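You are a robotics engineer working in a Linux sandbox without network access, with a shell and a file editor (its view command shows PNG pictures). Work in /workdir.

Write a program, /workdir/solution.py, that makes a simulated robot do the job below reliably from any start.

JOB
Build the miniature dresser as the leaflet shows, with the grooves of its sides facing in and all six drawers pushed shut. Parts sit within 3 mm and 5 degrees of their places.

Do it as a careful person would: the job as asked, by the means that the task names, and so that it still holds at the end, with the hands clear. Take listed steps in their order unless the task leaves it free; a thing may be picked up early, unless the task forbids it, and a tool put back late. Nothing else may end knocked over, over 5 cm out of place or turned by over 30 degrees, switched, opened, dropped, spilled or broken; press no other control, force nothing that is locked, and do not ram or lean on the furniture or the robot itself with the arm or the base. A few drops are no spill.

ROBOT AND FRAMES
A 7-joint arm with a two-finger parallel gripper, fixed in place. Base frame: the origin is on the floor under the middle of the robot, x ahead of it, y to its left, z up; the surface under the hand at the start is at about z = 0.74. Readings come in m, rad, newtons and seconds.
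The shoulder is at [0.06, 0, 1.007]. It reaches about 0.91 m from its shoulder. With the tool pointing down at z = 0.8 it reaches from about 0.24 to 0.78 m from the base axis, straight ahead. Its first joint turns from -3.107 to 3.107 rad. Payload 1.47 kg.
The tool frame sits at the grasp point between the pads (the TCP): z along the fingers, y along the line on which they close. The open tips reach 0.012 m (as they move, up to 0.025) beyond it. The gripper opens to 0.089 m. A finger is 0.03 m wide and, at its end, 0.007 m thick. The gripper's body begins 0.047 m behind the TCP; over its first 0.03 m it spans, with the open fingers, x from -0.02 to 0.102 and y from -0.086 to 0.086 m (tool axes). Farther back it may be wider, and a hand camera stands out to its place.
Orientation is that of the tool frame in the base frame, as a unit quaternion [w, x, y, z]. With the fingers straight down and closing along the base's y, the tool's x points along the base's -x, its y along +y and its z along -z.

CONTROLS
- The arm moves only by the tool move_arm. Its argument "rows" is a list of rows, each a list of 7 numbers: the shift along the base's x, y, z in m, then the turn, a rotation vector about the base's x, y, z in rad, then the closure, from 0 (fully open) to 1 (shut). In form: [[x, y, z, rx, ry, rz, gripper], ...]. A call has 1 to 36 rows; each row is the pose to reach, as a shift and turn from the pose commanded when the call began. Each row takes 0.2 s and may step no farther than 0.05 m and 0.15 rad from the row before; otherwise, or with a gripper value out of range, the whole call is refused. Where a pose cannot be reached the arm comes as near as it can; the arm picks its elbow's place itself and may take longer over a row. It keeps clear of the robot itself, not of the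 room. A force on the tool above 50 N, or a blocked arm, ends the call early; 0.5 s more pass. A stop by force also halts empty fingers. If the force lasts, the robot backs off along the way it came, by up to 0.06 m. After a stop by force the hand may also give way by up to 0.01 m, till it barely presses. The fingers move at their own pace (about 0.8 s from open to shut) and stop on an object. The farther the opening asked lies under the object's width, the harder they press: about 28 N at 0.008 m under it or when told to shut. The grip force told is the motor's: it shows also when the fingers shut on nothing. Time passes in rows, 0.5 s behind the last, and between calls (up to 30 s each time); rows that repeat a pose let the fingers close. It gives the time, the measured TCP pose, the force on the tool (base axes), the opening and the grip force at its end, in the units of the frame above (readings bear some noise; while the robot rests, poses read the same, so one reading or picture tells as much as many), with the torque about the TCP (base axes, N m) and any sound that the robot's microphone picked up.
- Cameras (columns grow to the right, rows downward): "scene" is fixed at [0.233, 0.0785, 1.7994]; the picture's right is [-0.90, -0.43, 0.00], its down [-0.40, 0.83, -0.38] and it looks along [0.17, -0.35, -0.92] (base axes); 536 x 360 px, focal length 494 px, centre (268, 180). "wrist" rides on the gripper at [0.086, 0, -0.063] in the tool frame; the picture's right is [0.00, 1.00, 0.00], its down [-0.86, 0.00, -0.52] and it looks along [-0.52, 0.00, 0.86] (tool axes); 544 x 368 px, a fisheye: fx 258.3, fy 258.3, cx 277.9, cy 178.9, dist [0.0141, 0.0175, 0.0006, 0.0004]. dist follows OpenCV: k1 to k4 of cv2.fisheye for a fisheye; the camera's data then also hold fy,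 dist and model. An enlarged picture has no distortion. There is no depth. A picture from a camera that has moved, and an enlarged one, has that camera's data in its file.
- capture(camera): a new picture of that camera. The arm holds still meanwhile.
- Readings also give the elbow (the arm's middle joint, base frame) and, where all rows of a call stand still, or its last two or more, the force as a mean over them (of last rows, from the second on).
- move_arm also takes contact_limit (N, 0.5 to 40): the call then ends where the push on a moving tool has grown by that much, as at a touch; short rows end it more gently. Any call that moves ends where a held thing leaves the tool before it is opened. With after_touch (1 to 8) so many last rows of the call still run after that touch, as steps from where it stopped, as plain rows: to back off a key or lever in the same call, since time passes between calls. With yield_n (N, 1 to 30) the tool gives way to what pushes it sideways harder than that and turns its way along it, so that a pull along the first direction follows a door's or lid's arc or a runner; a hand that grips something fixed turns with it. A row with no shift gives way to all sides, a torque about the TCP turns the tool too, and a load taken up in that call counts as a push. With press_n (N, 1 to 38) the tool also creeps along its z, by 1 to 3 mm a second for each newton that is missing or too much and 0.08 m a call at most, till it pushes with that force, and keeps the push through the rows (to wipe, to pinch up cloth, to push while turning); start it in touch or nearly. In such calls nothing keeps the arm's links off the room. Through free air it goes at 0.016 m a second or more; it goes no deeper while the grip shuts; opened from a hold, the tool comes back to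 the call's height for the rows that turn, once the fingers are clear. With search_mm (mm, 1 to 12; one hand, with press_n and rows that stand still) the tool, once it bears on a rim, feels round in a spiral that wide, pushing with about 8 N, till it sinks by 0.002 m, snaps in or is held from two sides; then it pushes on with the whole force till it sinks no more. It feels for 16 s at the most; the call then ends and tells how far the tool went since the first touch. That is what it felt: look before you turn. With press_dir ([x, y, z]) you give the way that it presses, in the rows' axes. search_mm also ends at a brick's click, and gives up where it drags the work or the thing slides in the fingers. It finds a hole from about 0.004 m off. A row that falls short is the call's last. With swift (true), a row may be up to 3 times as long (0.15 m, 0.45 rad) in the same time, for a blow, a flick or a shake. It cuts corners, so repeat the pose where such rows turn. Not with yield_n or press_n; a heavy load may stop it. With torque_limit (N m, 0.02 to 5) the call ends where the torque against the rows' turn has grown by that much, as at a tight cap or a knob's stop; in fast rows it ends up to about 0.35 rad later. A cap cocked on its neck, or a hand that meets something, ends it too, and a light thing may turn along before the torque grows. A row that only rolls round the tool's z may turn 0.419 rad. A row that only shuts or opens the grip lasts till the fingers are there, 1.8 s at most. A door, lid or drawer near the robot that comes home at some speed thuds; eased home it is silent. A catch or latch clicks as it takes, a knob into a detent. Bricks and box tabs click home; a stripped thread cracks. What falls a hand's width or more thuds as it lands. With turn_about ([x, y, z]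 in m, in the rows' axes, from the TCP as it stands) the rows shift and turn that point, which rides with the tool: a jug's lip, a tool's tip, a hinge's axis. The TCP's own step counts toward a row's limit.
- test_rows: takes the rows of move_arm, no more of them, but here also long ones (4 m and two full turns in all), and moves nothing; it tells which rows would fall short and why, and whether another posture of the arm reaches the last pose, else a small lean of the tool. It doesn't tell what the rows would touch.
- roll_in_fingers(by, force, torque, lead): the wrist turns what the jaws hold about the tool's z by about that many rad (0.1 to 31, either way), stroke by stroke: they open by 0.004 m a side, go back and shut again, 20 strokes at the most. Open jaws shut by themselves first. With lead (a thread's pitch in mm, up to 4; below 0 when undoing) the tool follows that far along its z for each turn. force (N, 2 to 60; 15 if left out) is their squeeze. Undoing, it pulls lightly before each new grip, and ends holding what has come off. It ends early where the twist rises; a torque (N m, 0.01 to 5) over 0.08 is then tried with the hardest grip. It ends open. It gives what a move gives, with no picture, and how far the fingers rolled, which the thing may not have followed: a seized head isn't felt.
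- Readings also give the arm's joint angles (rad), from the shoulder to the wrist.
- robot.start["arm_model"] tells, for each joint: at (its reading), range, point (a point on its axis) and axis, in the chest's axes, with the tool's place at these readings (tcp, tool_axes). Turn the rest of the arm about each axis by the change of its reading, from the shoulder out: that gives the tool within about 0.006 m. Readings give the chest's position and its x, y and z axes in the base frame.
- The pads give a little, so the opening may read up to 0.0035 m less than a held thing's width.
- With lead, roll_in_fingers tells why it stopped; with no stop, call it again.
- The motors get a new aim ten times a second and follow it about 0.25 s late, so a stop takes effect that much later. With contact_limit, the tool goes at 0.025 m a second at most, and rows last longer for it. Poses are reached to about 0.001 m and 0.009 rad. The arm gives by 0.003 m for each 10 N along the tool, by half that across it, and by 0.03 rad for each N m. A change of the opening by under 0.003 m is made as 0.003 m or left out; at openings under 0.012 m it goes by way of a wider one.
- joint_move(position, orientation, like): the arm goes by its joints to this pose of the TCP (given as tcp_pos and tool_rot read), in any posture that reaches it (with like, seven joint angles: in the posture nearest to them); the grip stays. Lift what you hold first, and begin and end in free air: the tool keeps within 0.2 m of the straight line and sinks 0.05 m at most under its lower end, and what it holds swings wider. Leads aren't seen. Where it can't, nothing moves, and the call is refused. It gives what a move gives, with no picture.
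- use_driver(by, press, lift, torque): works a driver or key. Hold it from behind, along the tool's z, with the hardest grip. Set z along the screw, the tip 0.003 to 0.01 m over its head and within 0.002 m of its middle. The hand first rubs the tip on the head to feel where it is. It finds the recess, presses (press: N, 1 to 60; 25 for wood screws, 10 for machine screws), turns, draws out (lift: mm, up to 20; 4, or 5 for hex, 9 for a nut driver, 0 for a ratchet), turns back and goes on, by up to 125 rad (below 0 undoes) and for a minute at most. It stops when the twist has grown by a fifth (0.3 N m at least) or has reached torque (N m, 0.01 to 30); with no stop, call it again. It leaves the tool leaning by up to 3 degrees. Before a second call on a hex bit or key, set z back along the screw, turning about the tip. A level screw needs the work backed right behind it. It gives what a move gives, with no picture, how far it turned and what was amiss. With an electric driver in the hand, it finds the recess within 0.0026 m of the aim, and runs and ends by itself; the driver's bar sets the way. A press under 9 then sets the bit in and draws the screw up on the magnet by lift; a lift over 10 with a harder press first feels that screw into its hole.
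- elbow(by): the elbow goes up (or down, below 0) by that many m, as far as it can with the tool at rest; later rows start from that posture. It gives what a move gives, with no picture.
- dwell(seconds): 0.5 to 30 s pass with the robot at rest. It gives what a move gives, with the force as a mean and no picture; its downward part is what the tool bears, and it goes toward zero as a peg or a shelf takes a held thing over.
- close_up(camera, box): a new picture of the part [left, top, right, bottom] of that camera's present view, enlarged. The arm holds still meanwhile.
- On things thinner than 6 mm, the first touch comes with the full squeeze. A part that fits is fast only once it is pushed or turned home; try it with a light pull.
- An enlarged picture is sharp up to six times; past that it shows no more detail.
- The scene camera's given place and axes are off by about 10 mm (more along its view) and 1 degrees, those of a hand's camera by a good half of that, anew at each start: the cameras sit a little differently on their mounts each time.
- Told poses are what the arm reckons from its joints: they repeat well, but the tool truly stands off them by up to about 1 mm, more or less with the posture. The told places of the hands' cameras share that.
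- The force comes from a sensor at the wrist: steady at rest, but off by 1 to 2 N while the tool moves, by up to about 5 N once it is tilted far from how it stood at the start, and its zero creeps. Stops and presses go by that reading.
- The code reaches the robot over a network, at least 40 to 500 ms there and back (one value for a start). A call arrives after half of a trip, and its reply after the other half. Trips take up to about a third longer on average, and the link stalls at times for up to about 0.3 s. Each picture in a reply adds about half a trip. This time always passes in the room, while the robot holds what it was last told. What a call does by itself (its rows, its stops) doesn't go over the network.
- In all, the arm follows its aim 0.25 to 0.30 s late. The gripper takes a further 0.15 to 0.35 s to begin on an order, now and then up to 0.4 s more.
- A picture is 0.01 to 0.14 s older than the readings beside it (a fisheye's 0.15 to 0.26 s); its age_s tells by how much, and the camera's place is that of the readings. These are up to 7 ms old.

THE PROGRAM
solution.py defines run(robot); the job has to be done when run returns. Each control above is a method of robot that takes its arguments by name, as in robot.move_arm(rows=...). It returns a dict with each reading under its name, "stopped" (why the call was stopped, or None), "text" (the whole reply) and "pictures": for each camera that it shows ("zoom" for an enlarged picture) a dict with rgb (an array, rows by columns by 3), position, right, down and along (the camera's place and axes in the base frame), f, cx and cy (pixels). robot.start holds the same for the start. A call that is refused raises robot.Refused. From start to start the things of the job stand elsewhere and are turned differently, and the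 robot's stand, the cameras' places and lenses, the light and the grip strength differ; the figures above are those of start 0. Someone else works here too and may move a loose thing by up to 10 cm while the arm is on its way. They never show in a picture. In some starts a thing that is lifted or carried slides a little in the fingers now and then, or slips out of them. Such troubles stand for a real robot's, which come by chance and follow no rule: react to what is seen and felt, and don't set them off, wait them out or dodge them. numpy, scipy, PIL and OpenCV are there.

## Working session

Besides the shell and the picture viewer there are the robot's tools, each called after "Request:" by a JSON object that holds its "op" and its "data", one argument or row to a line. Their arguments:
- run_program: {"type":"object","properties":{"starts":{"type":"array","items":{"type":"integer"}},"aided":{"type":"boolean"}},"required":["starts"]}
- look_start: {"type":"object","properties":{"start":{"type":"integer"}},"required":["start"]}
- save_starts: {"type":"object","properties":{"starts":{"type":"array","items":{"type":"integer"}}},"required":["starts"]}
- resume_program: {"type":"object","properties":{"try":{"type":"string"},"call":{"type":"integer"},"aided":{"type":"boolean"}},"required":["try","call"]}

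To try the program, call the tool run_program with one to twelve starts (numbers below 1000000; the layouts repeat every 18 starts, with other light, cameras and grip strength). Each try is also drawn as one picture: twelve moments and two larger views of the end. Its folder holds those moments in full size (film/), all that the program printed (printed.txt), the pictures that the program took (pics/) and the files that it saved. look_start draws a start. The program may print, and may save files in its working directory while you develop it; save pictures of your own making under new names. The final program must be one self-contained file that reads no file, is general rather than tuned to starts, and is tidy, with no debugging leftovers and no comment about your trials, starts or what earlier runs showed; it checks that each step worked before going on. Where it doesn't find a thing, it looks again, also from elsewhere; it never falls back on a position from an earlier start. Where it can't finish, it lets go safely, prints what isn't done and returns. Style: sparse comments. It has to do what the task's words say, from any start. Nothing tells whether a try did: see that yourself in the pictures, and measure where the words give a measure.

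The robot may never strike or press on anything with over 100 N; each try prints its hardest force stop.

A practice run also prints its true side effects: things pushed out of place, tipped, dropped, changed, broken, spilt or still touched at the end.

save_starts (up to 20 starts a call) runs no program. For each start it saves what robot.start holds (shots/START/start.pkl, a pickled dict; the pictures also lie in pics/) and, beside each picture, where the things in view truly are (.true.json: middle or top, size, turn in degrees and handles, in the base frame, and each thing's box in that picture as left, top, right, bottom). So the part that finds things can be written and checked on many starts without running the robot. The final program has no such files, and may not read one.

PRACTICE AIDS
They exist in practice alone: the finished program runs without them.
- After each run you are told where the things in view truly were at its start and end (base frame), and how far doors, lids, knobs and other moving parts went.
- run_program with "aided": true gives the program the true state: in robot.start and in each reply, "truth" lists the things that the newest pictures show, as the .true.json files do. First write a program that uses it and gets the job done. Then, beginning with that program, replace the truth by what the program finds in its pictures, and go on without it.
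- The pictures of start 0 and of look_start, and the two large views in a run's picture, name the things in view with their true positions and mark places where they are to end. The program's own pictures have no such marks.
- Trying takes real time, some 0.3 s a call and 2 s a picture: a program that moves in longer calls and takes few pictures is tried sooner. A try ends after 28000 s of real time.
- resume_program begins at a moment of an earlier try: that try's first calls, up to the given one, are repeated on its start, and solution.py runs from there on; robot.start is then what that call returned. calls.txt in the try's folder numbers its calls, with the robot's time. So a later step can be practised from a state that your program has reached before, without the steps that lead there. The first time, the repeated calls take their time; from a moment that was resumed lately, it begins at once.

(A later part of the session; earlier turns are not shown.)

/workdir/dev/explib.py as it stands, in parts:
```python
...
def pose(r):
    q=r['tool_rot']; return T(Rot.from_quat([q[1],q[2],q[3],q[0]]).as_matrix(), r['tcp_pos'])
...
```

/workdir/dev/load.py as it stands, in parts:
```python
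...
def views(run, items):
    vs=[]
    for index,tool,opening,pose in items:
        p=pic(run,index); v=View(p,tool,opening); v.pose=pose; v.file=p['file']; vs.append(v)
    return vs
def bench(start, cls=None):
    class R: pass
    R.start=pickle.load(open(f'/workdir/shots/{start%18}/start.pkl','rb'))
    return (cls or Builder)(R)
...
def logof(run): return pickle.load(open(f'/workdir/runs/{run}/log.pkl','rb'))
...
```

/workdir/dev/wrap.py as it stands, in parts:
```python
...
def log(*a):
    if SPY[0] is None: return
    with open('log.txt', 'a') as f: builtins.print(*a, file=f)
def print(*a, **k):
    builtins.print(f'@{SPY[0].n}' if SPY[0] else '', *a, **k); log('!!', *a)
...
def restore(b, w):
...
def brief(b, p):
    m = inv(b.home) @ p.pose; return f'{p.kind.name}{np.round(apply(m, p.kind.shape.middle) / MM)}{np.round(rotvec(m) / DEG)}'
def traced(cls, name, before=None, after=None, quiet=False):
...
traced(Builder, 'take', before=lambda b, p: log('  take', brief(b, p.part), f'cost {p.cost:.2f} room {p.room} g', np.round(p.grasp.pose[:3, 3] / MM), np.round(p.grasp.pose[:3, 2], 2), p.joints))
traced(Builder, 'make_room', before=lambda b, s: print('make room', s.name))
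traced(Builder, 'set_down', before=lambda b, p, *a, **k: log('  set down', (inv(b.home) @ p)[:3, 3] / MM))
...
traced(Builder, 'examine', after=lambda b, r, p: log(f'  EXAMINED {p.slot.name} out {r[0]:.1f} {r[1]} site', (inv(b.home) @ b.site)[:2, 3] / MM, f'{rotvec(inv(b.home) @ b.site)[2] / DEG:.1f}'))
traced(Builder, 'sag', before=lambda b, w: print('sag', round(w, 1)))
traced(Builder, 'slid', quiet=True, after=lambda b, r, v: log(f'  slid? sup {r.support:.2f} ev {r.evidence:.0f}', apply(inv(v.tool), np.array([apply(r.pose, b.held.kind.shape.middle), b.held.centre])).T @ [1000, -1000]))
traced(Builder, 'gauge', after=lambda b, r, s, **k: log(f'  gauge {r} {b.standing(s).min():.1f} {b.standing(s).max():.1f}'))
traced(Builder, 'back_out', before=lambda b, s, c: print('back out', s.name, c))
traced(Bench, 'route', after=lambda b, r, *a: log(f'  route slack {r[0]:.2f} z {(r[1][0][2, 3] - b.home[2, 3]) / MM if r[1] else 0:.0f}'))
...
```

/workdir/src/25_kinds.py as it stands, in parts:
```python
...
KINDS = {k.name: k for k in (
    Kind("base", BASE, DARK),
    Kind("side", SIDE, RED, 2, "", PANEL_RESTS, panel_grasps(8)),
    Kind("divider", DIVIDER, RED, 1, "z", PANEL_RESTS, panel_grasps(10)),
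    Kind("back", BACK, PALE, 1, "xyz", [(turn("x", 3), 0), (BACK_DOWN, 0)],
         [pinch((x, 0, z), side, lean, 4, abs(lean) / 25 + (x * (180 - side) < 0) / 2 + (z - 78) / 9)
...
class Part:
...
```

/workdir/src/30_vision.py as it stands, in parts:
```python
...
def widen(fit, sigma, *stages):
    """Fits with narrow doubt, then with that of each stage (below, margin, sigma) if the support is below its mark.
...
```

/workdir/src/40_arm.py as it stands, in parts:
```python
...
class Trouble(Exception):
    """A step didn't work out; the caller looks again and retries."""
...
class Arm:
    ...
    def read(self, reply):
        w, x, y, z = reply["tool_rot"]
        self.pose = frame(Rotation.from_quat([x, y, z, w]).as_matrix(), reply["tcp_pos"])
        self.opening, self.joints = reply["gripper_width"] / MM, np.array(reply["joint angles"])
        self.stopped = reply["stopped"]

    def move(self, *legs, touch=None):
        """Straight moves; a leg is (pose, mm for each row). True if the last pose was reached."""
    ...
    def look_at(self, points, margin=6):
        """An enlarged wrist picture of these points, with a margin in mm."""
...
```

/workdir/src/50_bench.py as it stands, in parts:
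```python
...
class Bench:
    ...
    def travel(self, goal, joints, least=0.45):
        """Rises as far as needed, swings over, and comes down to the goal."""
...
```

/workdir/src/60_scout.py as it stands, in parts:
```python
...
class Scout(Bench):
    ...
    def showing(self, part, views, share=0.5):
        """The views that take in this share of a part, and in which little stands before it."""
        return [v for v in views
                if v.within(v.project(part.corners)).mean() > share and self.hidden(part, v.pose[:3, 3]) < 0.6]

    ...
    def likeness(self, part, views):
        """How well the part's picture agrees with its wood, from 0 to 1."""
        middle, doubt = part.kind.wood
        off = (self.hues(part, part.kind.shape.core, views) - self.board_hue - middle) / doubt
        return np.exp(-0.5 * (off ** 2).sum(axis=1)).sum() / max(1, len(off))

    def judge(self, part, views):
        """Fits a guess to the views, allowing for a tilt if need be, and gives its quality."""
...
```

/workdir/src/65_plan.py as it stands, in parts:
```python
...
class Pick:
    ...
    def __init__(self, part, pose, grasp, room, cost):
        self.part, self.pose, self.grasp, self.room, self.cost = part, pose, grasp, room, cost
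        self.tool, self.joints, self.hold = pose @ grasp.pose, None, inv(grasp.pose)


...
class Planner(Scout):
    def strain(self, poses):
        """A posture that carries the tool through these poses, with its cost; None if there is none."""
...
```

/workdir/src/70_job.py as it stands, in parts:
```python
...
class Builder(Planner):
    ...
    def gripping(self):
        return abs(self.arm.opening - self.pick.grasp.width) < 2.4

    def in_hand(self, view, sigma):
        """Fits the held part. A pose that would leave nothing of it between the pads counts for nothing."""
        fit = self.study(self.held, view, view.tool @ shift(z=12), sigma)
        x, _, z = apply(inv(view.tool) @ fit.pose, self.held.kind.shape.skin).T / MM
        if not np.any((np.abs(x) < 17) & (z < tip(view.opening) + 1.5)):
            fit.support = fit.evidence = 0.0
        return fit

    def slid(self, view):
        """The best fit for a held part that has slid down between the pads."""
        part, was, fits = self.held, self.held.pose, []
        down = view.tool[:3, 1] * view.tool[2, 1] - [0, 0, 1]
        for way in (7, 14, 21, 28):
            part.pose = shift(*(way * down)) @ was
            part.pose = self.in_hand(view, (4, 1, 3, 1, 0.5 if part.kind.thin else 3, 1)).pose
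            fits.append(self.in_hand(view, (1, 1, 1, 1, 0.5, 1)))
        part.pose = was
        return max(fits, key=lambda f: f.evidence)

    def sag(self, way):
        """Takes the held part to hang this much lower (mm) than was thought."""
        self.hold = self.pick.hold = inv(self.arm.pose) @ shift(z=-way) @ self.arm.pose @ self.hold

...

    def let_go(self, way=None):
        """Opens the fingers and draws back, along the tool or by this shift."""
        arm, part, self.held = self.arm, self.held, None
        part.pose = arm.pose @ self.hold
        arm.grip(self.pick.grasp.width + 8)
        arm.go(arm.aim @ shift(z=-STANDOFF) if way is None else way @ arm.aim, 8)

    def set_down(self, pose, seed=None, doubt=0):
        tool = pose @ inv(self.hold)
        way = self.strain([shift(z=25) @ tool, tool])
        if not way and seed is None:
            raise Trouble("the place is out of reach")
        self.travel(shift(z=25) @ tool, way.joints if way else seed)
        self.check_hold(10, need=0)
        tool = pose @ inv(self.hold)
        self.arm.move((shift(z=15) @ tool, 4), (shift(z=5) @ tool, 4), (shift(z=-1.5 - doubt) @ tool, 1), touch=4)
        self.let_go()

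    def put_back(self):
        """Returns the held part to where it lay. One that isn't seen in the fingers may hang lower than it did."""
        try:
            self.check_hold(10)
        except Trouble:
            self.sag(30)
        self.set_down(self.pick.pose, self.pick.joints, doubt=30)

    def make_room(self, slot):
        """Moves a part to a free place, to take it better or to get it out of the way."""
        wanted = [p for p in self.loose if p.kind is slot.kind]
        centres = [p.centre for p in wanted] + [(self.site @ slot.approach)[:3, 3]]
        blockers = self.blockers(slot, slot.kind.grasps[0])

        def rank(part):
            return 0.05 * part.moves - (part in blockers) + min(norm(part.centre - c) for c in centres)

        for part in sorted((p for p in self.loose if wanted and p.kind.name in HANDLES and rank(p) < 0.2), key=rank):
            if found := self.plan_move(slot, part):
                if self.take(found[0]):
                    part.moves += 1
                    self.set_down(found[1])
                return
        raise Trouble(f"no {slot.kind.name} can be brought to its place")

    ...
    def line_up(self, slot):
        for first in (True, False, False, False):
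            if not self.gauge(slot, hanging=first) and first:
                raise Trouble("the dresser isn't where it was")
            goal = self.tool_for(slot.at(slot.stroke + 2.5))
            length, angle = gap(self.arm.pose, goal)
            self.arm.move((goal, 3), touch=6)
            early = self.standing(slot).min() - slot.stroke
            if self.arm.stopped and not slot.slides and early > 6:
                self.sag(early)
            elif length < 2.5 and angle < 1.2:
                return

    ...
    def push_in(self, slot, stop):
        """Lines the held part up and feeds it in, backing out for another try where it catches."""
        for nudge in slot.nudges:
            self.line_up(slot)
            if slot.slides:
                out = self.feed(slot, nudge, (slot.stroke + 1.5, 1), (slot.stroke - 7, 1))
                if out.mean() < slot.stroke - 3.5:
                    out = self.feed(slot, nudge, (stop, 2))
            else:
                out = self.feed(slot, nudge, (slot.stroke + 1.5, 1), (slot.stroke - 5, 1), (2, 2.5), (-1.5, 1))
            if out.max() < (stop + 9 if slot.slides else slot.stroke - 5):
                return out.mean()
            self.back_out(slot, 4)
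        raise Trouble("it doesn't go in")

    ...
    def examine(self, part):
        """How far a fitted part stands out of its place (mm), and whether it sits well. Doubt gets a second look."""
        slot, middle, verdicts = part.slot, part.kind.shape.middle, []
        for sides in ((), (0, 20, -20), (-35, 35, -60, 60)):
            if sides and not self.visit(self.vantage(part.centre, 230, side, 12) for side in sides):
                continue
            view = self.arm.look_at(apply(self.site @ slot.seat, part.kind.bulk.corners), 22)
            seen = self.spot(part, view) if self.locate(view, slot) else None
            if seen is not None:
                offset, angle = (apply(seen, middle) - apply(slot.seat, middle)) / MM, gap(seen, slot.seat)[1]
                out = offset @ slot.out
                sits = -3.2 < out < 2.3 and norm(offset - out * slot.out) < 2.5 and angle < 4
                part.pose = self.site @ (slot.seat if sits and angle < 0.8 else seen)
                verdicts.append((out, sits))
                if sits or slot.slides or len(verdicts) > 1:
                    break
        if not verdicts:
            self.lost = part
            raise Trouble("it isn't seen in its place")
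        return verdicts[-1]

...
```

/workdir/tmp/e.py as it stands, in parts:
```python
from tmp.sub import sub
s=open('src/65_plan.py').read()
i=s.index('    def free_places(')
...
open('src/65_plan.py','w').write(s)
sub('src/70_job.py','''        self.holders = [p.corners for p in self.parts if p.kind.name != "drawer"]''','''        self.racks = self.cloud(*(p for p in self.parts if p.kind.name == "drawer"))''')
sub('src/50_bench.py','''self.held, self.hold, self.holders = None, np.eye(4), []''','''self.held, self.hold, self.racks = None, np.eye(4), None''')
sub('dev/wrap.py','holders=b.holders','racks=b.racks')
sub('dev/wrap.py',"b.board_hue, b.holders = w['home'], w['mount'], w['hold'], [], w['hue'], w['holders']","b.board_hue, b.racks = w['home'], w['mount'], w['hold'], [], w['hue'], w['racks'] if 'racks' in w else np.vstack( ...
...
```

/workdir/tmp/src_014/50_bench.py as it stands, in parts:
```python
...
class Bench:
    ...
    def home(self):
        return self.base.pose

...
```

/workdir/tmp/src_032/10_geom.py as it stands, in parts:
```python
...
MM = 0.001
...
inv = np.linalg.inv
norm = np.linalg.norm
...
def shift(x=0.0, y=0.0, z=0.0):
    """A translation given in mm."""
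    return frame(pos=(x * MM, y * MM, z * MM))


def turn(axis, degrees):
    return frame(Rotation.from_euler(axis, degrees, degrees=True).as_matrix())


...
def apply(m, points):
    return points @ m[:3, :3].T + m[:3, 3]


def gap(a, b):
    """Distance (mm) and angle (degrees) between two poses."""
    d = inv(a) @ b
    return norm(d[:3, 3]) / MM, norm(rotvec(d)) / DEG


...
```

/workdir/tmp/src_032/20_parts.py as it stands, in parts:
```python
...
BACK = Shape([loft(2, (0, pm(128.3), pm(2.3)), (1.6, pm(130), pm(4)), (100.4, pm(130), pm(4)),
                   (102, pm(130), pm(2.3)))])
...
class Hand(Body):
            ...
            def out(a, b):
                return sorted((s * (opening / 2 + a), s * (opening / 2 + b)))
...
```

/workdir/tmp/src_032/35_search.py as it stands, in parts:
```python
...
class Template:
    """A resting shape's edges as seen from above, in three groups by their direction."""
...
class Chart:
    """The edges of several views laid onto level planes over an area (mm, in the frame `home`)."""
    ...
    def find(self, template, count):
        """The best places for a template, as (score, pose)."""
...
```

Request:
{"op": "run_program", "data": {
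  "starts": [90,95,96,98,74],
  "aided": true
}}

```text
start 90: the program ran to its end; ended at 1251 s after 700 calls; force stops 0; side effects: none; picture: runs/033_start90/film.png
truly, at the start (base frame, m): dresser side middle [0.506, -0.152, 0.805], turned -135.0 degrees; dresser divider middle [0.552, -0.106, 0.805], turned -135.0 degrees; dresser side middle [0.597, -0.06, 0.805], turned 45.0 degrees; dresser back middle [0.652, -0.129, 0.8], turned -135.0 degrees; dresser top middle [0.45, -0.062, 0.762], turned -135.0 degrees; gallery rail middle [0.576, 0.039, 0.763], turned -135.0 degrees; drawer shelf middle [0.23, -0.279, 0.76], turned -135.0 degrees; drawer shelf middle [0.173, -0.336, 0.76], turned -135.0 degrees; drawer shelf middle [0.117, -0.392, 0.76], turned -135.0 degrees; drawer shelf middle [0.06, -0.449, 0.76], turned -135.0 degrees; miniature drawer middle [0.336, -0.493, 0.762], turned -139.0 degrees; miniature drawer middle [0.061, -0.344, 0.76], turned 50.0 degrees; miniature drawer middle [0.2, -0.603, 0.762], turned 15.0 degrees; miniature drawer middle [0.545, -0.204, 0.762], turned 136.0 degrees; miniature drawer middle [0.23, -0.419, 0.762], turned -150.0 degrees; miniature drawer middle [0.094, -0.533, 0.762], turned -85.0 degrees
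truly, at the end (base frame, m): dresser side middle [0.477, -0.253, 0.813], turned -135.0 degrees; dresser divider middle [0.433, -0.296, 0.813], turned -135.0 degrees; dresser side middle [0.39, -0.339, 0.813], turned 45.0 degrees; dresser back middle [0.482, -0.372, 0.751], turned -134.0 degrees; dresser top middle [0.45, -0.062, 0.762], turned -135.0 degrees; gallery rail middle [0.576, 0.039, 0.763], turned -135.0 degrees; drawer shelf middle [0.23, -0.279, 0.76], turned -135.0 degrees; drawer shelf middle [0.173, -0.336, 0.76], turned -135.0 degrees; drawer shelf middle [0.117, -0.392, 0.76], turned -135.0 degrees; drawer shelf middle [0.06, -0.449, 0.76], turned -135.0 degrees; miniature drawer middle [0.253, -0.515, 0.762], turned -135.0 degrees; miniature drawer middle [0.061, -0.344, 0.76], turned 49.0 degrees; miniature drawer middle [0.2, -0.603, 0.762], turned 15.0 degrees; miniature drawer middle [0.327, -0.399, 0.762], turned 135.0 degrees; miniature drawer middle [0.23, -0.419, 0.762], turned -150.0 degrees; miniature drawer middle [0.094, -0.533, 0.762], turned -85.0 degrees
@110 inject side 2.6 15.1
@134 inject side -0.2 17.1
@159 inject divider -0.6 15.5
@183 inject back -3.7 11.7
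@199 back out back 4
@206 back out back 4
@223 back: it doesn't sit in its place
@338 make room back
@338 back: no back can be brought to its place
@435 make room back
@435 back: no back can be brought to its place
@527 make room back
@527 back: no back can be brought to its place
@619 make room back
@619 back: no back can be brought to its place
@645 inject back -4.2 22.5
@651 back: the arm was stopped on its way (stopped in row 4: the held thing left the tool; the commanded pose is now the measured one)
@667 make room back
@683 make room back
@698 make room back
@698 back: no back can be brought to its place
@698 Stopped: the back couldn't be fitted.
@698 drift [2.55 0.77] -0.2
@700 13
@700 t 1251.0

start 95: the program ran to its end; ended at 1393 s after 1058 calls; force stops 0; side effects: none; picture: runs/033_start95/film.png
truly, at the start (base frame, m): dresser side middle [0.223, 0.576, 0.805], turned -45.0 degrees; dresser divider middle [0.177, 0.622, 0.805], turned -45.0 degrees; dresser side middle [0.131, 0.668, 0.805], turned 135.0 degrees; dresser back middle [0.2, 0.723, 0.8], turned -45.0 degrees; dresser top middle [0.132, 0.521, 0.762], turned -45.0 degrees; gallery rail middle [0.032, 0.647, 0.763], turned -45.0 degrees; drawer shelf middle [0.35, 0.301, 0.76], turned -45.0 degrees; drawer shelf middle [0.407, 0.244, 0.76], turned -45.0 degrees; drawer shelf middle [0.463, 0.187, 0.76], turned -45.0 degrees; drawer shelf middle [0.52, 0.131, 0.76], turned -45.0 degrees; miniature drawer middle [0.506, 0.421, 0.762], turned -45.0 degrees; miniature drawer middle [0.559, 0.379, 0.762], turned -39.0 degrees; miniature drawer middle [0.695, 0.261, 0.762], turned -153.0 degrees; miniature drawer middle [0.236, 0.386, 0.762], turned -79.0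 degrees; miniature drawer middle [0.503, 0.29, 0.762], turned -45.0 degrees; miniature drawer middle [0.618, 0.174, 0.762], turned 104.0 degrees
truly, at the end (base frame, m): dresser side middle [0.32, 0.544, 0.813], turned -44.0 degrees; dresser divider middle [0.364, 0.502, 0.813], turned -44.0 degrees; dresser side middle [0.408, 0.459, 0.813], turned 136.0 degrees; dresser back middle [0.382, 0.522, 0.814], turned 136.0 degrees; dresser top middle [0.134, 0.518, 0.762], turned -44.0 degrees; gallery rail middle [0.032, 0.647, 0.763], turned -45.0 degrees; drawer shelf middle [0.35, 0.3, 0.76], turned -45.0 degrees; drawer shelf middle [0.407, 0.244, 0.76], turned -45.0 degrees; drawer shelf middle [0.463, 0.187, 0.76], turned -45.0 degrees; drawer shelf middle [0.52, 0.131, 0.76], turned -45.0 degrees; miniature drawer middle [0.506, 0.421, 0.762], turned -45.0 degrees; miniature drawer middle [0.56, 0.379, 0.762], turned -39.0 degrees; miniature drawer middle [0.695, 0.261, 0.762], turned -153.0 degrees; miniature drawer middle [0.236, 0.385, 0.762], turned -79.0 degrees; miniature drawer middle [0.503, 0.29, 0.762], turned -45.0 degrees; miniature drawer middle [0.618, 0.174, 0.762], turned 104.0 degrees
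@138 inject side 4.4 18.6
@161 inject side -4.5 20.9
@185 inject divider 4.9 22.4
@211 inject back -5.4 13.7
@229 back out back 4
@236 back out back 4
@243 back out back 4
@250 back out back 4
@282 back out top 4
@292 back out top 4
@302 back out top 4
@312 back out top 4
@322 back out top 4
@332 back out top 4
@342 back out top 4
@352 back out top 4
@353 back out top 18
@354 top: it doesn't go in
@399 back out top 4
@409 back out top 4
@419 back out top 4
@429 back out top 4
@439 back out top 4
@449 back out top 4
@459 back out top 4
@469 back out top 4
@470 back out top 18
@471 top: it doesn't go in
@514 back out top 4
@524 back out top 4
@534 back out top 4
@544 back out top 4
@554 back out top 4
@564 back out top 4
@574 back out top 4
@584 back out top 4
@585 back out top 18
@586 top: it doesn't go in
@628 back out top 4
@638 back out top 4
@648 back out top 4
@658 back out top 4
@668 back out top 4
@678 back out top 4
@688 back out top 4
@698 back out top 4
@699 back out top 18
@700 top: it doesn't go in
@746 back out top 4
@756 back out top 4
@766 back out top 4
@776 back out top 4
@786 back out top 4
@796 back out top 4
@806 back out top 4
@816 back out top 4
@817 back out top 18
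@818 top: it doesn't go in
@860 back out top 4
@870 back out top 4
@877 back out top 4
@887 back out top 4
@897 back out top 4
@907 back out top 4
@920 back out top 4
@930 back out top 4
@931 back out top 18
@932 top: it doesn't go in
@975 back out top 4
@985 back out top 4
@995 back out top 4
@1005 back out top 4
@1015 back out top 4
@1025 back out top 4
@1035 back out top 4
@1045 back out top 4
@1046 back out top 18
@1047 top: it doesn't go in
@1047 Stopped: the top couldn't be fitted.
@1047 drift [ 0.96 -1.35] 0.7
@1058 12
@1058 t 1393.3

start 96: the program ran to its end; ended at 1467 s after 1049 calls; force stops 0; side effects: none; picture: runs/033_start96/film.png
truly, at the start (base frame, m): dresser side middle [0.258, 0.541, 0.805], turned -45.0 degrees; dresser divider middle [0.212, 0.587, 0.805], turned -45.0 degrees; dresser side middle [0.166, 0.633, 0.805], turned 135.0 degrees; dresser back middle [0.235, 0.687, 0.8], turned -45.0 degrees; dresser top middle [0.168, 0.486, 0.762], turned -45.0 degrees; gallery rail middle [0.067, 0.612, 0.763], turned -45.0 degrees; drawer shelf middle [0.385, 0.265, 0.76], turned -45.0 degrees; drawer shelf middle [0.442, 0.209, 0.76], turned -45.0 degrees; drawer shelf middle [0.499, 0.152, 0.76], turned -45.0 degrees; drawer shelf middle [0.555, 0.095, 0.76], turned -45.0 degrees; miniature drawer middle [0.285, 0.32, 0.762], turned -104.0 degrees; miniature drawer middle [0.535, 0.409, 0.762], turned -166.0 degrees; miniature drawer middle [0.728, 0.236, 0.762], turned -51.0 degrees; miniature drawer middle [0.443, 0.303, 0.762], turned 55.0 degrees; miniature drawer middle [0.556, 0.285, 0.762], turned -88.0 degrees; miniature drawer middle [0.581, 0.195, 0.762], turned 134.0 degrees
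truly, at the end (base frame, m): dresser side middle [0.357, 0.509, 0.813], turned -43.0 degrees; dresser divider middle [0.401, 0.468, 0.813], turned -43.0 degrees; dresser side middle [0.445, 0.426, 0.813], turned 137.0 degrees; dresser back middle [0.417, 0.489, 0.813], turned 137.0 degrees; dresser top middle [0.169, 0.483, 0.762], turned -45.0 degrees; gallery rail middle [0.067, 0.612, 0.763], turned -45.0 degrees; drawer shelf middle [0.385, 0.265, 0.76], turned -45.0 degrees; drawer shelf middle [0.442, 0.209, 0.76], turned -45.0 degrees; drawer shelf middle [0.499, 0.152, 0.76], turned -45.0 degrees; drawer shelf middle [0.555, 0.095, 0.76], turned -45.0 degrees; miniature drawer middle [0.285, 0.32, 0.762], turned -104.0 degrees; miniature drawer middle [0.535, 0.409, 0.762], turned -166.0 degrees; miniature drawer middle [0.443, 0.303, 0.762], turned 55.0 degrees; miniature drawer middle [0.557, 0.285, 0.762], turned -88.0 degrees; miniature drawer middle [0.582, 0.195, 0.762], turned 134.0 degrees; dresser plinth middle [0.403, 0.47, 0.759], turned -43.0 degrees
@110 inject side -4.3 25.4
@133 inject side 3.4 17.7
@139 right side: the arm was stopped on its way (stopped in row 7: the held thing left the tool; the commanded pose is now the measured one)
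@160 inject side 4.6 21.3
@184 inject divider 3.7 15.2
@210 inject back 0.4 15.4
@228 back out back 4
@235 back out back 4
@267 back out top 4
@277 back out top 4
@287 back out top 4
@297 back out top 4
@310 back out top 4
@320 back out top 4
@330 back out top 4
@343 back out top 4
@344 back out top 18
@345 top: it doesn't go in
@391 back out top 4
@401 back out top 4
@411 back out top 4
@421 back out top 4
@431 back out top 4
@441 back out top 4
@451 back out top 4
@461 back out top 4
@462 back out top 18
@463 top: it doesn't go in
@506 back out top 4
@516 back out top 4
@526 back out top 4
@536 back out top 4
@546 back out top 4
@556 back out top 4
@566 back out top 4
@576 back out top 4
@577 back out top 18
@578 top: it doesn't go in
@620 back out top 4
@630 back out top 4
@640 back out top 4
@650 back out top 4
@660 back out top 4
@670 back out top 4
@680 back out top 4
@690 back out top 4
@691 back out top 18
@692 top: it doesn't go in
@737 back out top 4
@747 back out top 4
@757 back out top 4
@767 back out top 4
@777 back out top 4
@787 back out top 4
@797 back out top 4
@807 back out top 4
@808 back out top 18
@809 top: it doesn't go in
@852 back out top 4
@862 back out top 4
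@872 back out top 4
@882 back out top 4
@892 back out top 4
@902 back out top 4
@912 back out top 4
@922 back out top 4
@923 back out top 18
@924 top: it doesn't go in
@966 back out top 4
@976 back out top 4
@986 back out top 4
@996 back out top 4
@1006 back out top 4
@1016 back out top 4
@1026 back out top 4
@1036 back out top 4
@1037 back out top 18
@1038 top: it doesn't go in
@1038 Stopped: the top couldn't be fitted.
@1038 drift [7.92 0.99] 1.8
@1049 12
@1049 t 1466.8

start 98: the program ran to its end; ended at 879 s after 432 calls; force stops 0; side effects: none; picture: runs/033_start98/film.png
truly, at the start (base frame, m): dresser side middle [0.293, 0.576, 0.805], turned -45.0 degrees; dresser divider middle [0.247, 0.622, 0.805], turned -45.0 degrees; dresser side middle [0.202, 0.668, 0.805], turned 135.0 degrees; dresser back middle [0.27, 0.723, 0.8], turned -45.0 degrees; dresser top middle [0.203, 0.521, 0.762], turned -45.0 degrees; gallery rail middle [0.103, 0.647, 0.763], turned -45.0 degrees; drawer shelf middle [0.421, 0.301, 0.76], turned -45.0 degrees; drawer shelf middle [0.477, 0.244, 0.76], turned -45.0 degrees; drawer shelf middle [0.534, 0.187, 0.76], turned -45.0 degrees; drawer shelf middle [0.59, 0.131, 0.76], turned -45.0 degrees; miniature drawer middle [0.391, 0.646, 0.762], turned 139.0 degrees; miniature drawer middle [0.663, 0.374, 0.762], turned -39.0 degrees; miniature drawer middle [0.776, 0.251, 0.762], turned 43.0 degrees; miniature drawer middle [0.476, 0.374, 0.762], turned 154.0 degrees; miniature drawer middle [0.599, 0.291, 0.762], turned 51.0 degrees; miniature drawer middle [0.662, 0.221, 0.762], turned -9.0 degrees
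truly, at the end (base frame, m): dresser side middle [0.399, 0.55, 0.813], turned -54.0 degrees; dresser divider middle [0.436, 0.501, 0.813], turned -54.0 degrees; dresser side middle [0.472, 0.447, 0.773], turned 88.0 degrees; dresser back middle [0.251, 0.671, 0.76], turned -46.0 degrees; dresser top middle [0.221, 0.511, 0.762], turned -46.0 degrees; gallery rail middle [0.124, 0.639, 0.763], turned -46.0 degrees; drawer shelf middle [0.433, 0.286, 0.76], turned -46.0 degrees; drawer shelf middle [0.489, 0.228, 0.76], turned -46.0 degrees; drawer shelf middle [0.544, 0.17, 0.76], turned -46.0 degrees; drawer shelf middle [0.599, 0.112, 0.76], turned -47.0 degrees; miniature drawer middle [0.306, 0.4, 0.762], turned 135.0 degrees; miniature drawer middle [0.677, 0.353, 0.762], turned -40.0 degrees; miniature drawer middle [0.795, 0.223, 0.759], turned 42.0 degrees; miniature drawer middle [0.55, 0.388, 0.762], turned 165.0 degrees; miniature drawer middle [0.611, 0.271, 0.762], turned 49.0 degrees; miniature drawer middle [0.673, 0.2, 0.762], turned -9.0 degrees
@167 inject side -5.7 10.8
@190 inject side 3.7 12.9
@215 inject divider 2.9 13.7
@241 inject back -3.1 24.4
@251 back out back 18
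@252 back: the dresser isn't where it was
@254 sag 30
@254 back: there is no free way
@256 sag 30
@287 inject back 2.9 24.3
@292 back: there is no free way
@327 back out back 18
@328 back: the dresser isn't where it was
@356 make room back
@373 make room back
@379 back: the drawer isn't where it was
@401 make room back
@418 make room back
@418 back: no back can be brought to its place
@432 make room back
@432 back: no back can be brought to its place
@432 Stopped: the back couldn't be fitted.
@432 drift [ 4.44 -3.15] -8.6
@432 13
@432 t 878.1

start 74: the program ran to its end; ended at 411 s after 231 calls; force stops 0; side effects: none; picture: runs/033_start74/film.png
truly, at the start (base frame, m): dresser side middle [0.415, 0.35, 0.805], turned -90.0 degrees; dresser divider middle [0.415, 0.415, 0.805], turned -90.0 degrees; dresser side middle [0.415, 0.48, 0.805], turned 90.0 degrees; dresser back middle [0.502, 0.47, 0.8], turned -90.0 degrees; dresser top middle [0.312, 0.375, 0.762], turned -90.0 degrees; gallery rail middle [0.33, 0.535, 0.763], turned -90.0 degrees; drawer shelf middle [0.31, 0.065, 0.76], turned -90.0 degrees; drawer shelf middle [0.31, -0.015, 0.76], turned -90.0 degrees; drawer shelf middle [0.31, -0.095, 0.76], turned -90.0 degrees; drawer shelf middle [0.31, -0.175, 0.76], turned -90.0 degrees; miniature drawer middle [0.518, 0.065, 0.762], turned -151.0 degrees; miniature drawer middle [0.262, 0.138, 0.762], turned 177.0 degrees; miniature drawer middle [0.576, -0.162, 0.76], turned -166.0 degrees; miniature drawer middle [0.413, -0.005, 0.762], turned -164.0 degrees; miniature drawer middle [0.432, -0.229, 0.76], turned -164.0 degrees; miniature drawer middle [0.399, -0.132, 0.762], turned 111.0 degrees
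truly, at the end (base frame, m): dresser side middle [0.466, 0.262, 0.813], turned -90.0 degrees; dresser divider middle [0.466, 0.201, 0.813], turned -90.0 degrees; dresser side middle [0.466, 0.14, 0.813], turned 90.0 degrees; dresser back middle [0.492, 0.2, 0.807], turned -90.0 degrees; dresser top middle [0.468, 0.201, 0.863], turned -90.0 degrees; gallery rail middle [0.33, 0.535, 0.763], turned -90.0 degrees; drawer shelf middle [0.31, 0.065, 0.76], turned -90.0 degrees; drawer shelf middle [0.31, -0.015, 0.76], turned -90.0 degrees; drawer shelf middle [0.31, -0.095, 0.76], turned -90.0 degrees; drawer shelf middle [0.31, -0.175, 0.76], turned -90.0 degrees; miniature drawer middle [0.518, 0.065, 0.762], turned -151.0 degrees; miniature drawer middle [0.262, 0.138, 0.762], turned 177.0 degrees; miniature drawer middle [0.576, -0.162, 0.76], turned -166.0 degrees; miniature drawer middle [0.413, -0.005, 0.762], turned -164.0 degrees; miniature drawer middle [0.432, -0.229, 0.76], turned -164.0 degrees; miniature drawer middle [0.399, -0.132, 0.762], turned 111.0 degrees
@112 inject side -5.6 17.4
@135 inject side -5.8 21.5
@160 inject divider 2.4 13.1
@184 inject back 6.9 18.5
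@230 drift [-0.44  0.3 ] 0.1
@231 11
@231 t 410.6
```

```bash
cd /workdir && for s in 90 95 96 98 74; do echo "--- $s"; awk '/== back mark/{f=1} /== top/{f=0} f' runs/033_start$s/log.txt | grep "slid?\|gauge\|^!!\|EXAMINED\|pushed\|take\|OFF \[.* [3-9]\.[0-9]*\]" | head -19 | cut -c1-96 | sed 's/  gauge True/g/' | tr '\n' ';'; echo; done
```

```text
--- 90
  take back[-270.   35.   31.][ -0.  -5. 180.] cost 0.12 room 9 g [-31.   0.  93.] [ 0.  0. -1.];!! inject back -3.7 11.7;  slid? sup 0.57 ev 24 [-0.54 -0.9   6.41];  slid? sup 0.60 ev 19 [-0.53  0.92  4.07];g 26.2 28.8;g 15.2 16.1;g 16.4 17.2;!! back out back 4;  slid? sup 0.60 ev 12 [-3.51  1.14  6.56];g 16.3 17.4;g 6.4 7.5;!! back out back 4;  slid? sup 0.43 ev 7 [0.18 0.54 6.76];g 14.1 15.1;g 5.9 6.3;  pushed in: out 6.07 stop 0;  EXAMINED back out 4.5 False site [2.56 1.11] 0.0;!! back: it doesn't sit in its place;!! make room back;
--- 95
  take back[-270.   35.   31.][  0. 180.   4.] cost 1.11 room 9 g [-31.   0.  93.] [ 0.  0. -1.];!! inject back -5.4 13.7;  slid? sup 0.61 ev 39 [-3.35  0.32 11.56];g 25.8 26.7;g 12.6 14.0;g 12.1 13.1;!! back out back 4;g 14.3 15.6;g 11.1 13.5;!! back out back 4;g 15.8 18.0;g 10.0 11.4;!! back out back 4;g 13.2 15.8;g 8.5 8.8;!! back out back 4;g 13.8 14.7;g 4.8 5.7;  pushed in: out 5.26 stop 0;
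--- 96
  take back[-269.   34.   31.][   1.    6. -180.] cost 0.55 room 9 g [-31.   0.  93.] [ 0.  0. -;!! inject back 0.4 15.4;  slid? sup 0.57 ev 37 [ 0.81 -0.04 14.47];g 26.6 28.3;g 13.5 14.6;g 11.5 12.2;!! back out back 4;g 15.6 16.1;g 8.0 9.4;!! back out back 4;  slid? sup 0.57 ev 27 [-1.06 -0.35  6.47];g 15.3 17.0;g 5.8 6.1;  pushed in: out 5.97 stop 0;  EXAMINED back out 0.3 True site [0.33 0.93] 0.4;
--- 98
  take back[-270.   33.   29.][ 3. -1.  0.] cost 2.91 room 9 g [-34.   0. 101.] [ 0.21 -0.   -0.;!! inject back -3.1 24.4;  slid? sup 0.55 ev 25 [ 3.92 -0.41 20.46];   OFF [-0.46  1.25  4.65] 0.827201438040487;  slid? sup 0.37 ev 5 [1.04 4.16 6.37];  gauge False 31.4 32.9;!! back out back 18;!! back: the dresser isn't where it was;  slid? sup 0.30 ev 0 [1.32 1.93 6.75];!! sag 30;!! back: there is no free way;  slid? sup 0.00 ev 0 [ 1.52 -1.23  6.9 ];!! sag 30;  slid? sup 0.00 ev 0 [ 1.33 -0.33  6.86];  take back[-255.   31.   30.][ 6.  0. -0.] cost 0.74 room 9 g [-31.   0.  93.] [ 0.  0. -1.] [ ;!! inject back 2.9 24.3;  slid? sup 0.66 ev 34 [ 1.58  0.1  27.58];!! back: there is no free way;  take back[-254.   32.   29.][  -0.    9. -180.] cost 1.14 room 9 g [31.  0. 93.] [ 0.  0. -1.];
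--- 74
  take back[-270.   35.   31.][ 3.  0. -0.] cost 0.18 room 9 g [-31.   0.  93.] [ 0.  0. -1.] [ ;!! inject back 6.9 18.5;  slid? sup 0.69 ev 42 [ 7.01  0.13 18.84];g 26.6 27.0;g 14.2 14.5;g -0.9 -0.7;  pushed in: out -0.80 stop 0;  EXAMINED back out -0.4 True site [-0.16  0.46] 0.2;
```

```bash
cd /workdir && python3 - <<'EOF'
import re
from tmp.sub import sub
s=open('src/70_job.py').read()
a=s.index('    def slid(self, view):'); b=s.index('    def let_go(self')
s=s[:a]+'''    def lowered(self, hold, way):
        """A hold after a slide of this many mm down between the pads."""
        return shift(*(-way * self.arm.pose[2, :3] * [1, 0, 1])) @ hold

    def slid(self, view, hold):
        """The best fit for a held part that has slid from this hold."""
        part, fits = self.held, []
        for way in (7, 14, 21, 28):
            part.pose = view.tool @ self.lowered(hold, way)
            part.pose = self.in_hand(view, (4, 1, 3, 1, 0.5 if part.kind.thin else 3, 1)).pose
            fits.append(self.in_hand(view, (1, 1, 1, 1, 0.5, 1)))
        return max(fits, key=lambda f: f.evidence)

    def measure_hold(self, margin, hanging=True):
        """Measures how the held part sits in the fingers. Gives the picture if that shows it."""
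        part, kind, pick = self.held, self.held.kind, self.pick
        view = self.arm.look_at(apply(self.arm.pose @ self.hold, kind.shape.corners), margin)
        # An edge-on view tells little, so each such fit starts from the hold as it was taken, lest errors add up.
        hold = pick.hold if kind.thin else self.hold
        part.pose = view.tool @ hold
        doubts = [(1, 1, 2, 1, 0.8, 1), (0.7, 0.08, (3, 1, 4, 1, 2, 1))] if kind.thin else [
            (0.8, 0.4, 0.7, 0.4, 0.6, 0.6), (0.85, 0.03, (2, 0.4, 2, 0.6, 3, 1)), (0.58, 0.08, (7, 0.5, 7, 1, 10, 1.5))]
        fit = widen(lambda sigma: self.in_hand(view, sigma), *doubts)
        if hanging and fit.support < 0.6:
            other = self.slid(view, hold)
            if other.support > fit.support + (0.04 if kind.thin else 0.1) and other.evidence > fit.evidence + 2:
                fit, pick.hold, pick.slid = other, inv(view.tool) @ other.pose, True
        if fit.support > 0.35:
            self.hold = inv(view.tool) @ fit.pose
        part.pose = view.tool @ self.hold
        return view if fit.support > 0.35 else None

    def check_hold(self, margin, hanging=True):
        """Makes sure of the held part. A thin one that has slid can't be measured well enough, and is taken anew."""
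        view, kind = self.measure_hold(margin, hanging), self.held.kind
        if not view or not self.gripping():
            raise Trouble(f"the {kind.name} isn't seen in the fingers")
        if kind.thin and self.pick.slid:
            raise Trouble(f"the {kind.name} has slid in the fingers")
        return view

'''+s[b:]
a=s.index('    def set_down(self'); b=s.index('    def make_room(self')
s=s[:a]+'''    def set_down(self, pose, seed=None, doubt=0):
        """Lowers the held part to this pose, or by `doubt` mm more, until it touches."""
        arm, tool = self.arm, pose @ inv(self.hold)
        if np.any(np.greater(gap(arm.pose, tool), (27, 5))):
            way = self.strain([shift(z=25) @ tool, tool])
            if not way and seed is None:
                raise Trouble("the place is out of reach")
            self.travel(shift(z=25) @ tool, way.joints if way else seed)
            self.measure_hold(10)
            tool = pose @ inv(self.hold)
        above = [(shift(z=min(z, (arm.pose - tool)[2, 3] / MM)) @ tool, 4) for z in (15, 5)]
        arm.move(*above, (shift(z=-1.5 - doubt) @ tool, 1), touch=4)
        self.let_go()

    def put_back(self):
        """Returns the held part to where it lay. One that isn't seen in the fingers may hang lower than it did."""
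        if not self.measure_hold(10) and not self.pick.slid:
            self.hold = self.lowered(self.pick.hold, 25)
        self.set_down(self.pick.pose, self.pick.joints, doubt=30)

'''+s[b:]
open('src/70_job.py','w').write(s)
sub("src/70_job.py", '''                self.sag(early)
''', '''                self.hold = self.pick.hold = self.lowered(self.hold, early)
                self.pick.slid = True
''')
sub("src/70_job.py", '''            if out.max() < (stop + 9 if slot.slides else slot.stroke - 5):''',
 '''            if out.max() < (stop + 9 if slot.slides else 3 if slot.kind.thin else slot.stroke - 5):''')
sub("src/70_job.py", '''        for sides in ((), (0, 20, -20), (-35, 35, -60, 60)):
''', '''        looks = [(), (0, 20, -20), (-35, 35, -60, 60)]
        for sides in looks[1:] if part.kind.thin else looks:
''')
sub("src/65_plan.py", "        self.tool, self.joints, self.hold = pose @ grasp.pose, None, inv(grasp.pose)", "        self.tool, self.joints, self.hold, self.slid = pose @ grasp.pose, None, inv(grasp.pose), False")
sub("dev/wrap.py", "traced(Builder, 'sag', before=lambda b, w: print('sag', round(w, 1)))\n", "")
sub("dev/wrap.py", "after=lambda b, r, v: log(f'  slid? sup {r.support:.2f} ev {r.evidence:.0f}', apply(inv(v.tool), np.array([apply(r.pose, b.held.kind.shape.middle), b.held.centre])).T @ [1000, -1000]))",
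  "after=lambda b, r, v, h: log(f'  slid? sup {r.support:.2f} ev {r.evidence:.0f}', (apply(inv(v.tool) @ r.pose, b.held.kind.shape.middle) - apply(h, b.held.kind.shape.middle)) / MM))")
sub("dev/wrap.py", "before=lambda b, s, c: print('back out', s.name, c))", "before=lambda b, s, c: log('!! back out', s.name, c))")
sub("dev/wrap.py", "before=lambda b, s: print('make room', s.name))", "before=lambda b, s: log('!! make room', s.name))")
EOF
./mk.sh dev/wrap.py; for n in back rail; do echo $n; for f in runs/01[89]_*/log.txt runs/032_*/log.txt; do awk -v n="$n" '/^==/{on=($2==n)} on&&/gauge/{g=$4} on&&/pushed in/{printf "%s ", g}' $f; done; echo; done
cat > tmp/t3.py <<'EOF'
from dev.load import *
run='032_start98'; R=logof(run)['reviews']
for r in R[:4]:
    b=bench(98); restore(b,r['world']); vs=views(run,r['views']); have=[n for n,_,_ in r['after']['parts']]
    b.parts=[Part(KINDS[n],p) for n,p,_ in r['after']['parts'] if n!='back']
    p=Part(KINDS['back'],b.home@shift(-270,37,-20)@turn('x',4))
    sh=b.showing(p,vs); lk=b.likeness(p,vs); q=b.judge(p,vs)
    found=Chart(vs,b.home,r['area'],2.5).find(Template(BACK,*KINDS['back'].rests[0]),20)
    rank=[(i,round(s,2)) for i,(s,g) in enumerate(found) if norm(Part(p.kind,g).centre-p.centre)<0.02]
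    print(len(vs),'back' in have,'showing',len(sh),'like',round(lk,2),'judge',round(q,2),brief(b,p),rank,round(found[0][0],2),round(found[-1][0],2))
EOF
python3 -m tmp.t3; grep "judge back\|identify back" runs/032_start98/log.txt | head -8
```

```text
2025 solution.py
back
      0.0 -0.6 -0.0 -1.4 0.3 -0.2 -0.6 -1.8 -0.6 0.0 0.7 0.2 0.8 -0.5 0.8 -0.5 -0.4 -0.2 -0.8 
rail
     0.8 0.4 0.8 -0.1 0.4 0.5 0.5 0.3 0.3 1.0 0.2 0.2 0.3 0.2 0.2 0.1 0.2 0.3 
 20 False showing 5 like 0.74 judge 0.42 back[-268.   34.   32.][ 4. -1. -0.] [(0, 0.33), (8, 0.22)] 0.33 0.18
 19 False showing 2 like 0.9 judge 0.49 back[-270.   34.   29.][ 3.  0. -0.] [(0, 0.3)] 0.3 0.21
 3 False showing 0 like 0.78 judge 0.0 back[-270.   33.   31.][4. 0. 0.] [] 0.21 0.14
 11 True showing 3 like 0.87 judge 0.52 back[-270.   33.   30.][ 5. -0.  0.] [(0, 0.28)] 0.28 0.18
    judge back[ 418. -125.   29.][  5.  -3. -90.] 0.42 views 1 like 0.79
    judge back[-269.   33.   31.][ 3. -1.  0.] 0.52 views 2 like 0.73
    identify back[-270.   33.   31.][  -0.    5. -180.] same=True
    judge back[-270.   34.   30.][   0.    6. -180.] 0.46 views 5 like 0.74
    identify back[ 420. -125.   27.][-3. -3. 90.] same=True
    judge back[412. -27.  36.][ 13.  -3. -89.] 0.39 views 1 like 0.71
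    judge back[-270.   28.   30.][ -0.   4. 180.] 0.45 views 2 like 0.65
    judge back[ 428. -145.   31.][ 4.  4. 90.] 0.51 views 1 like 0.74
```

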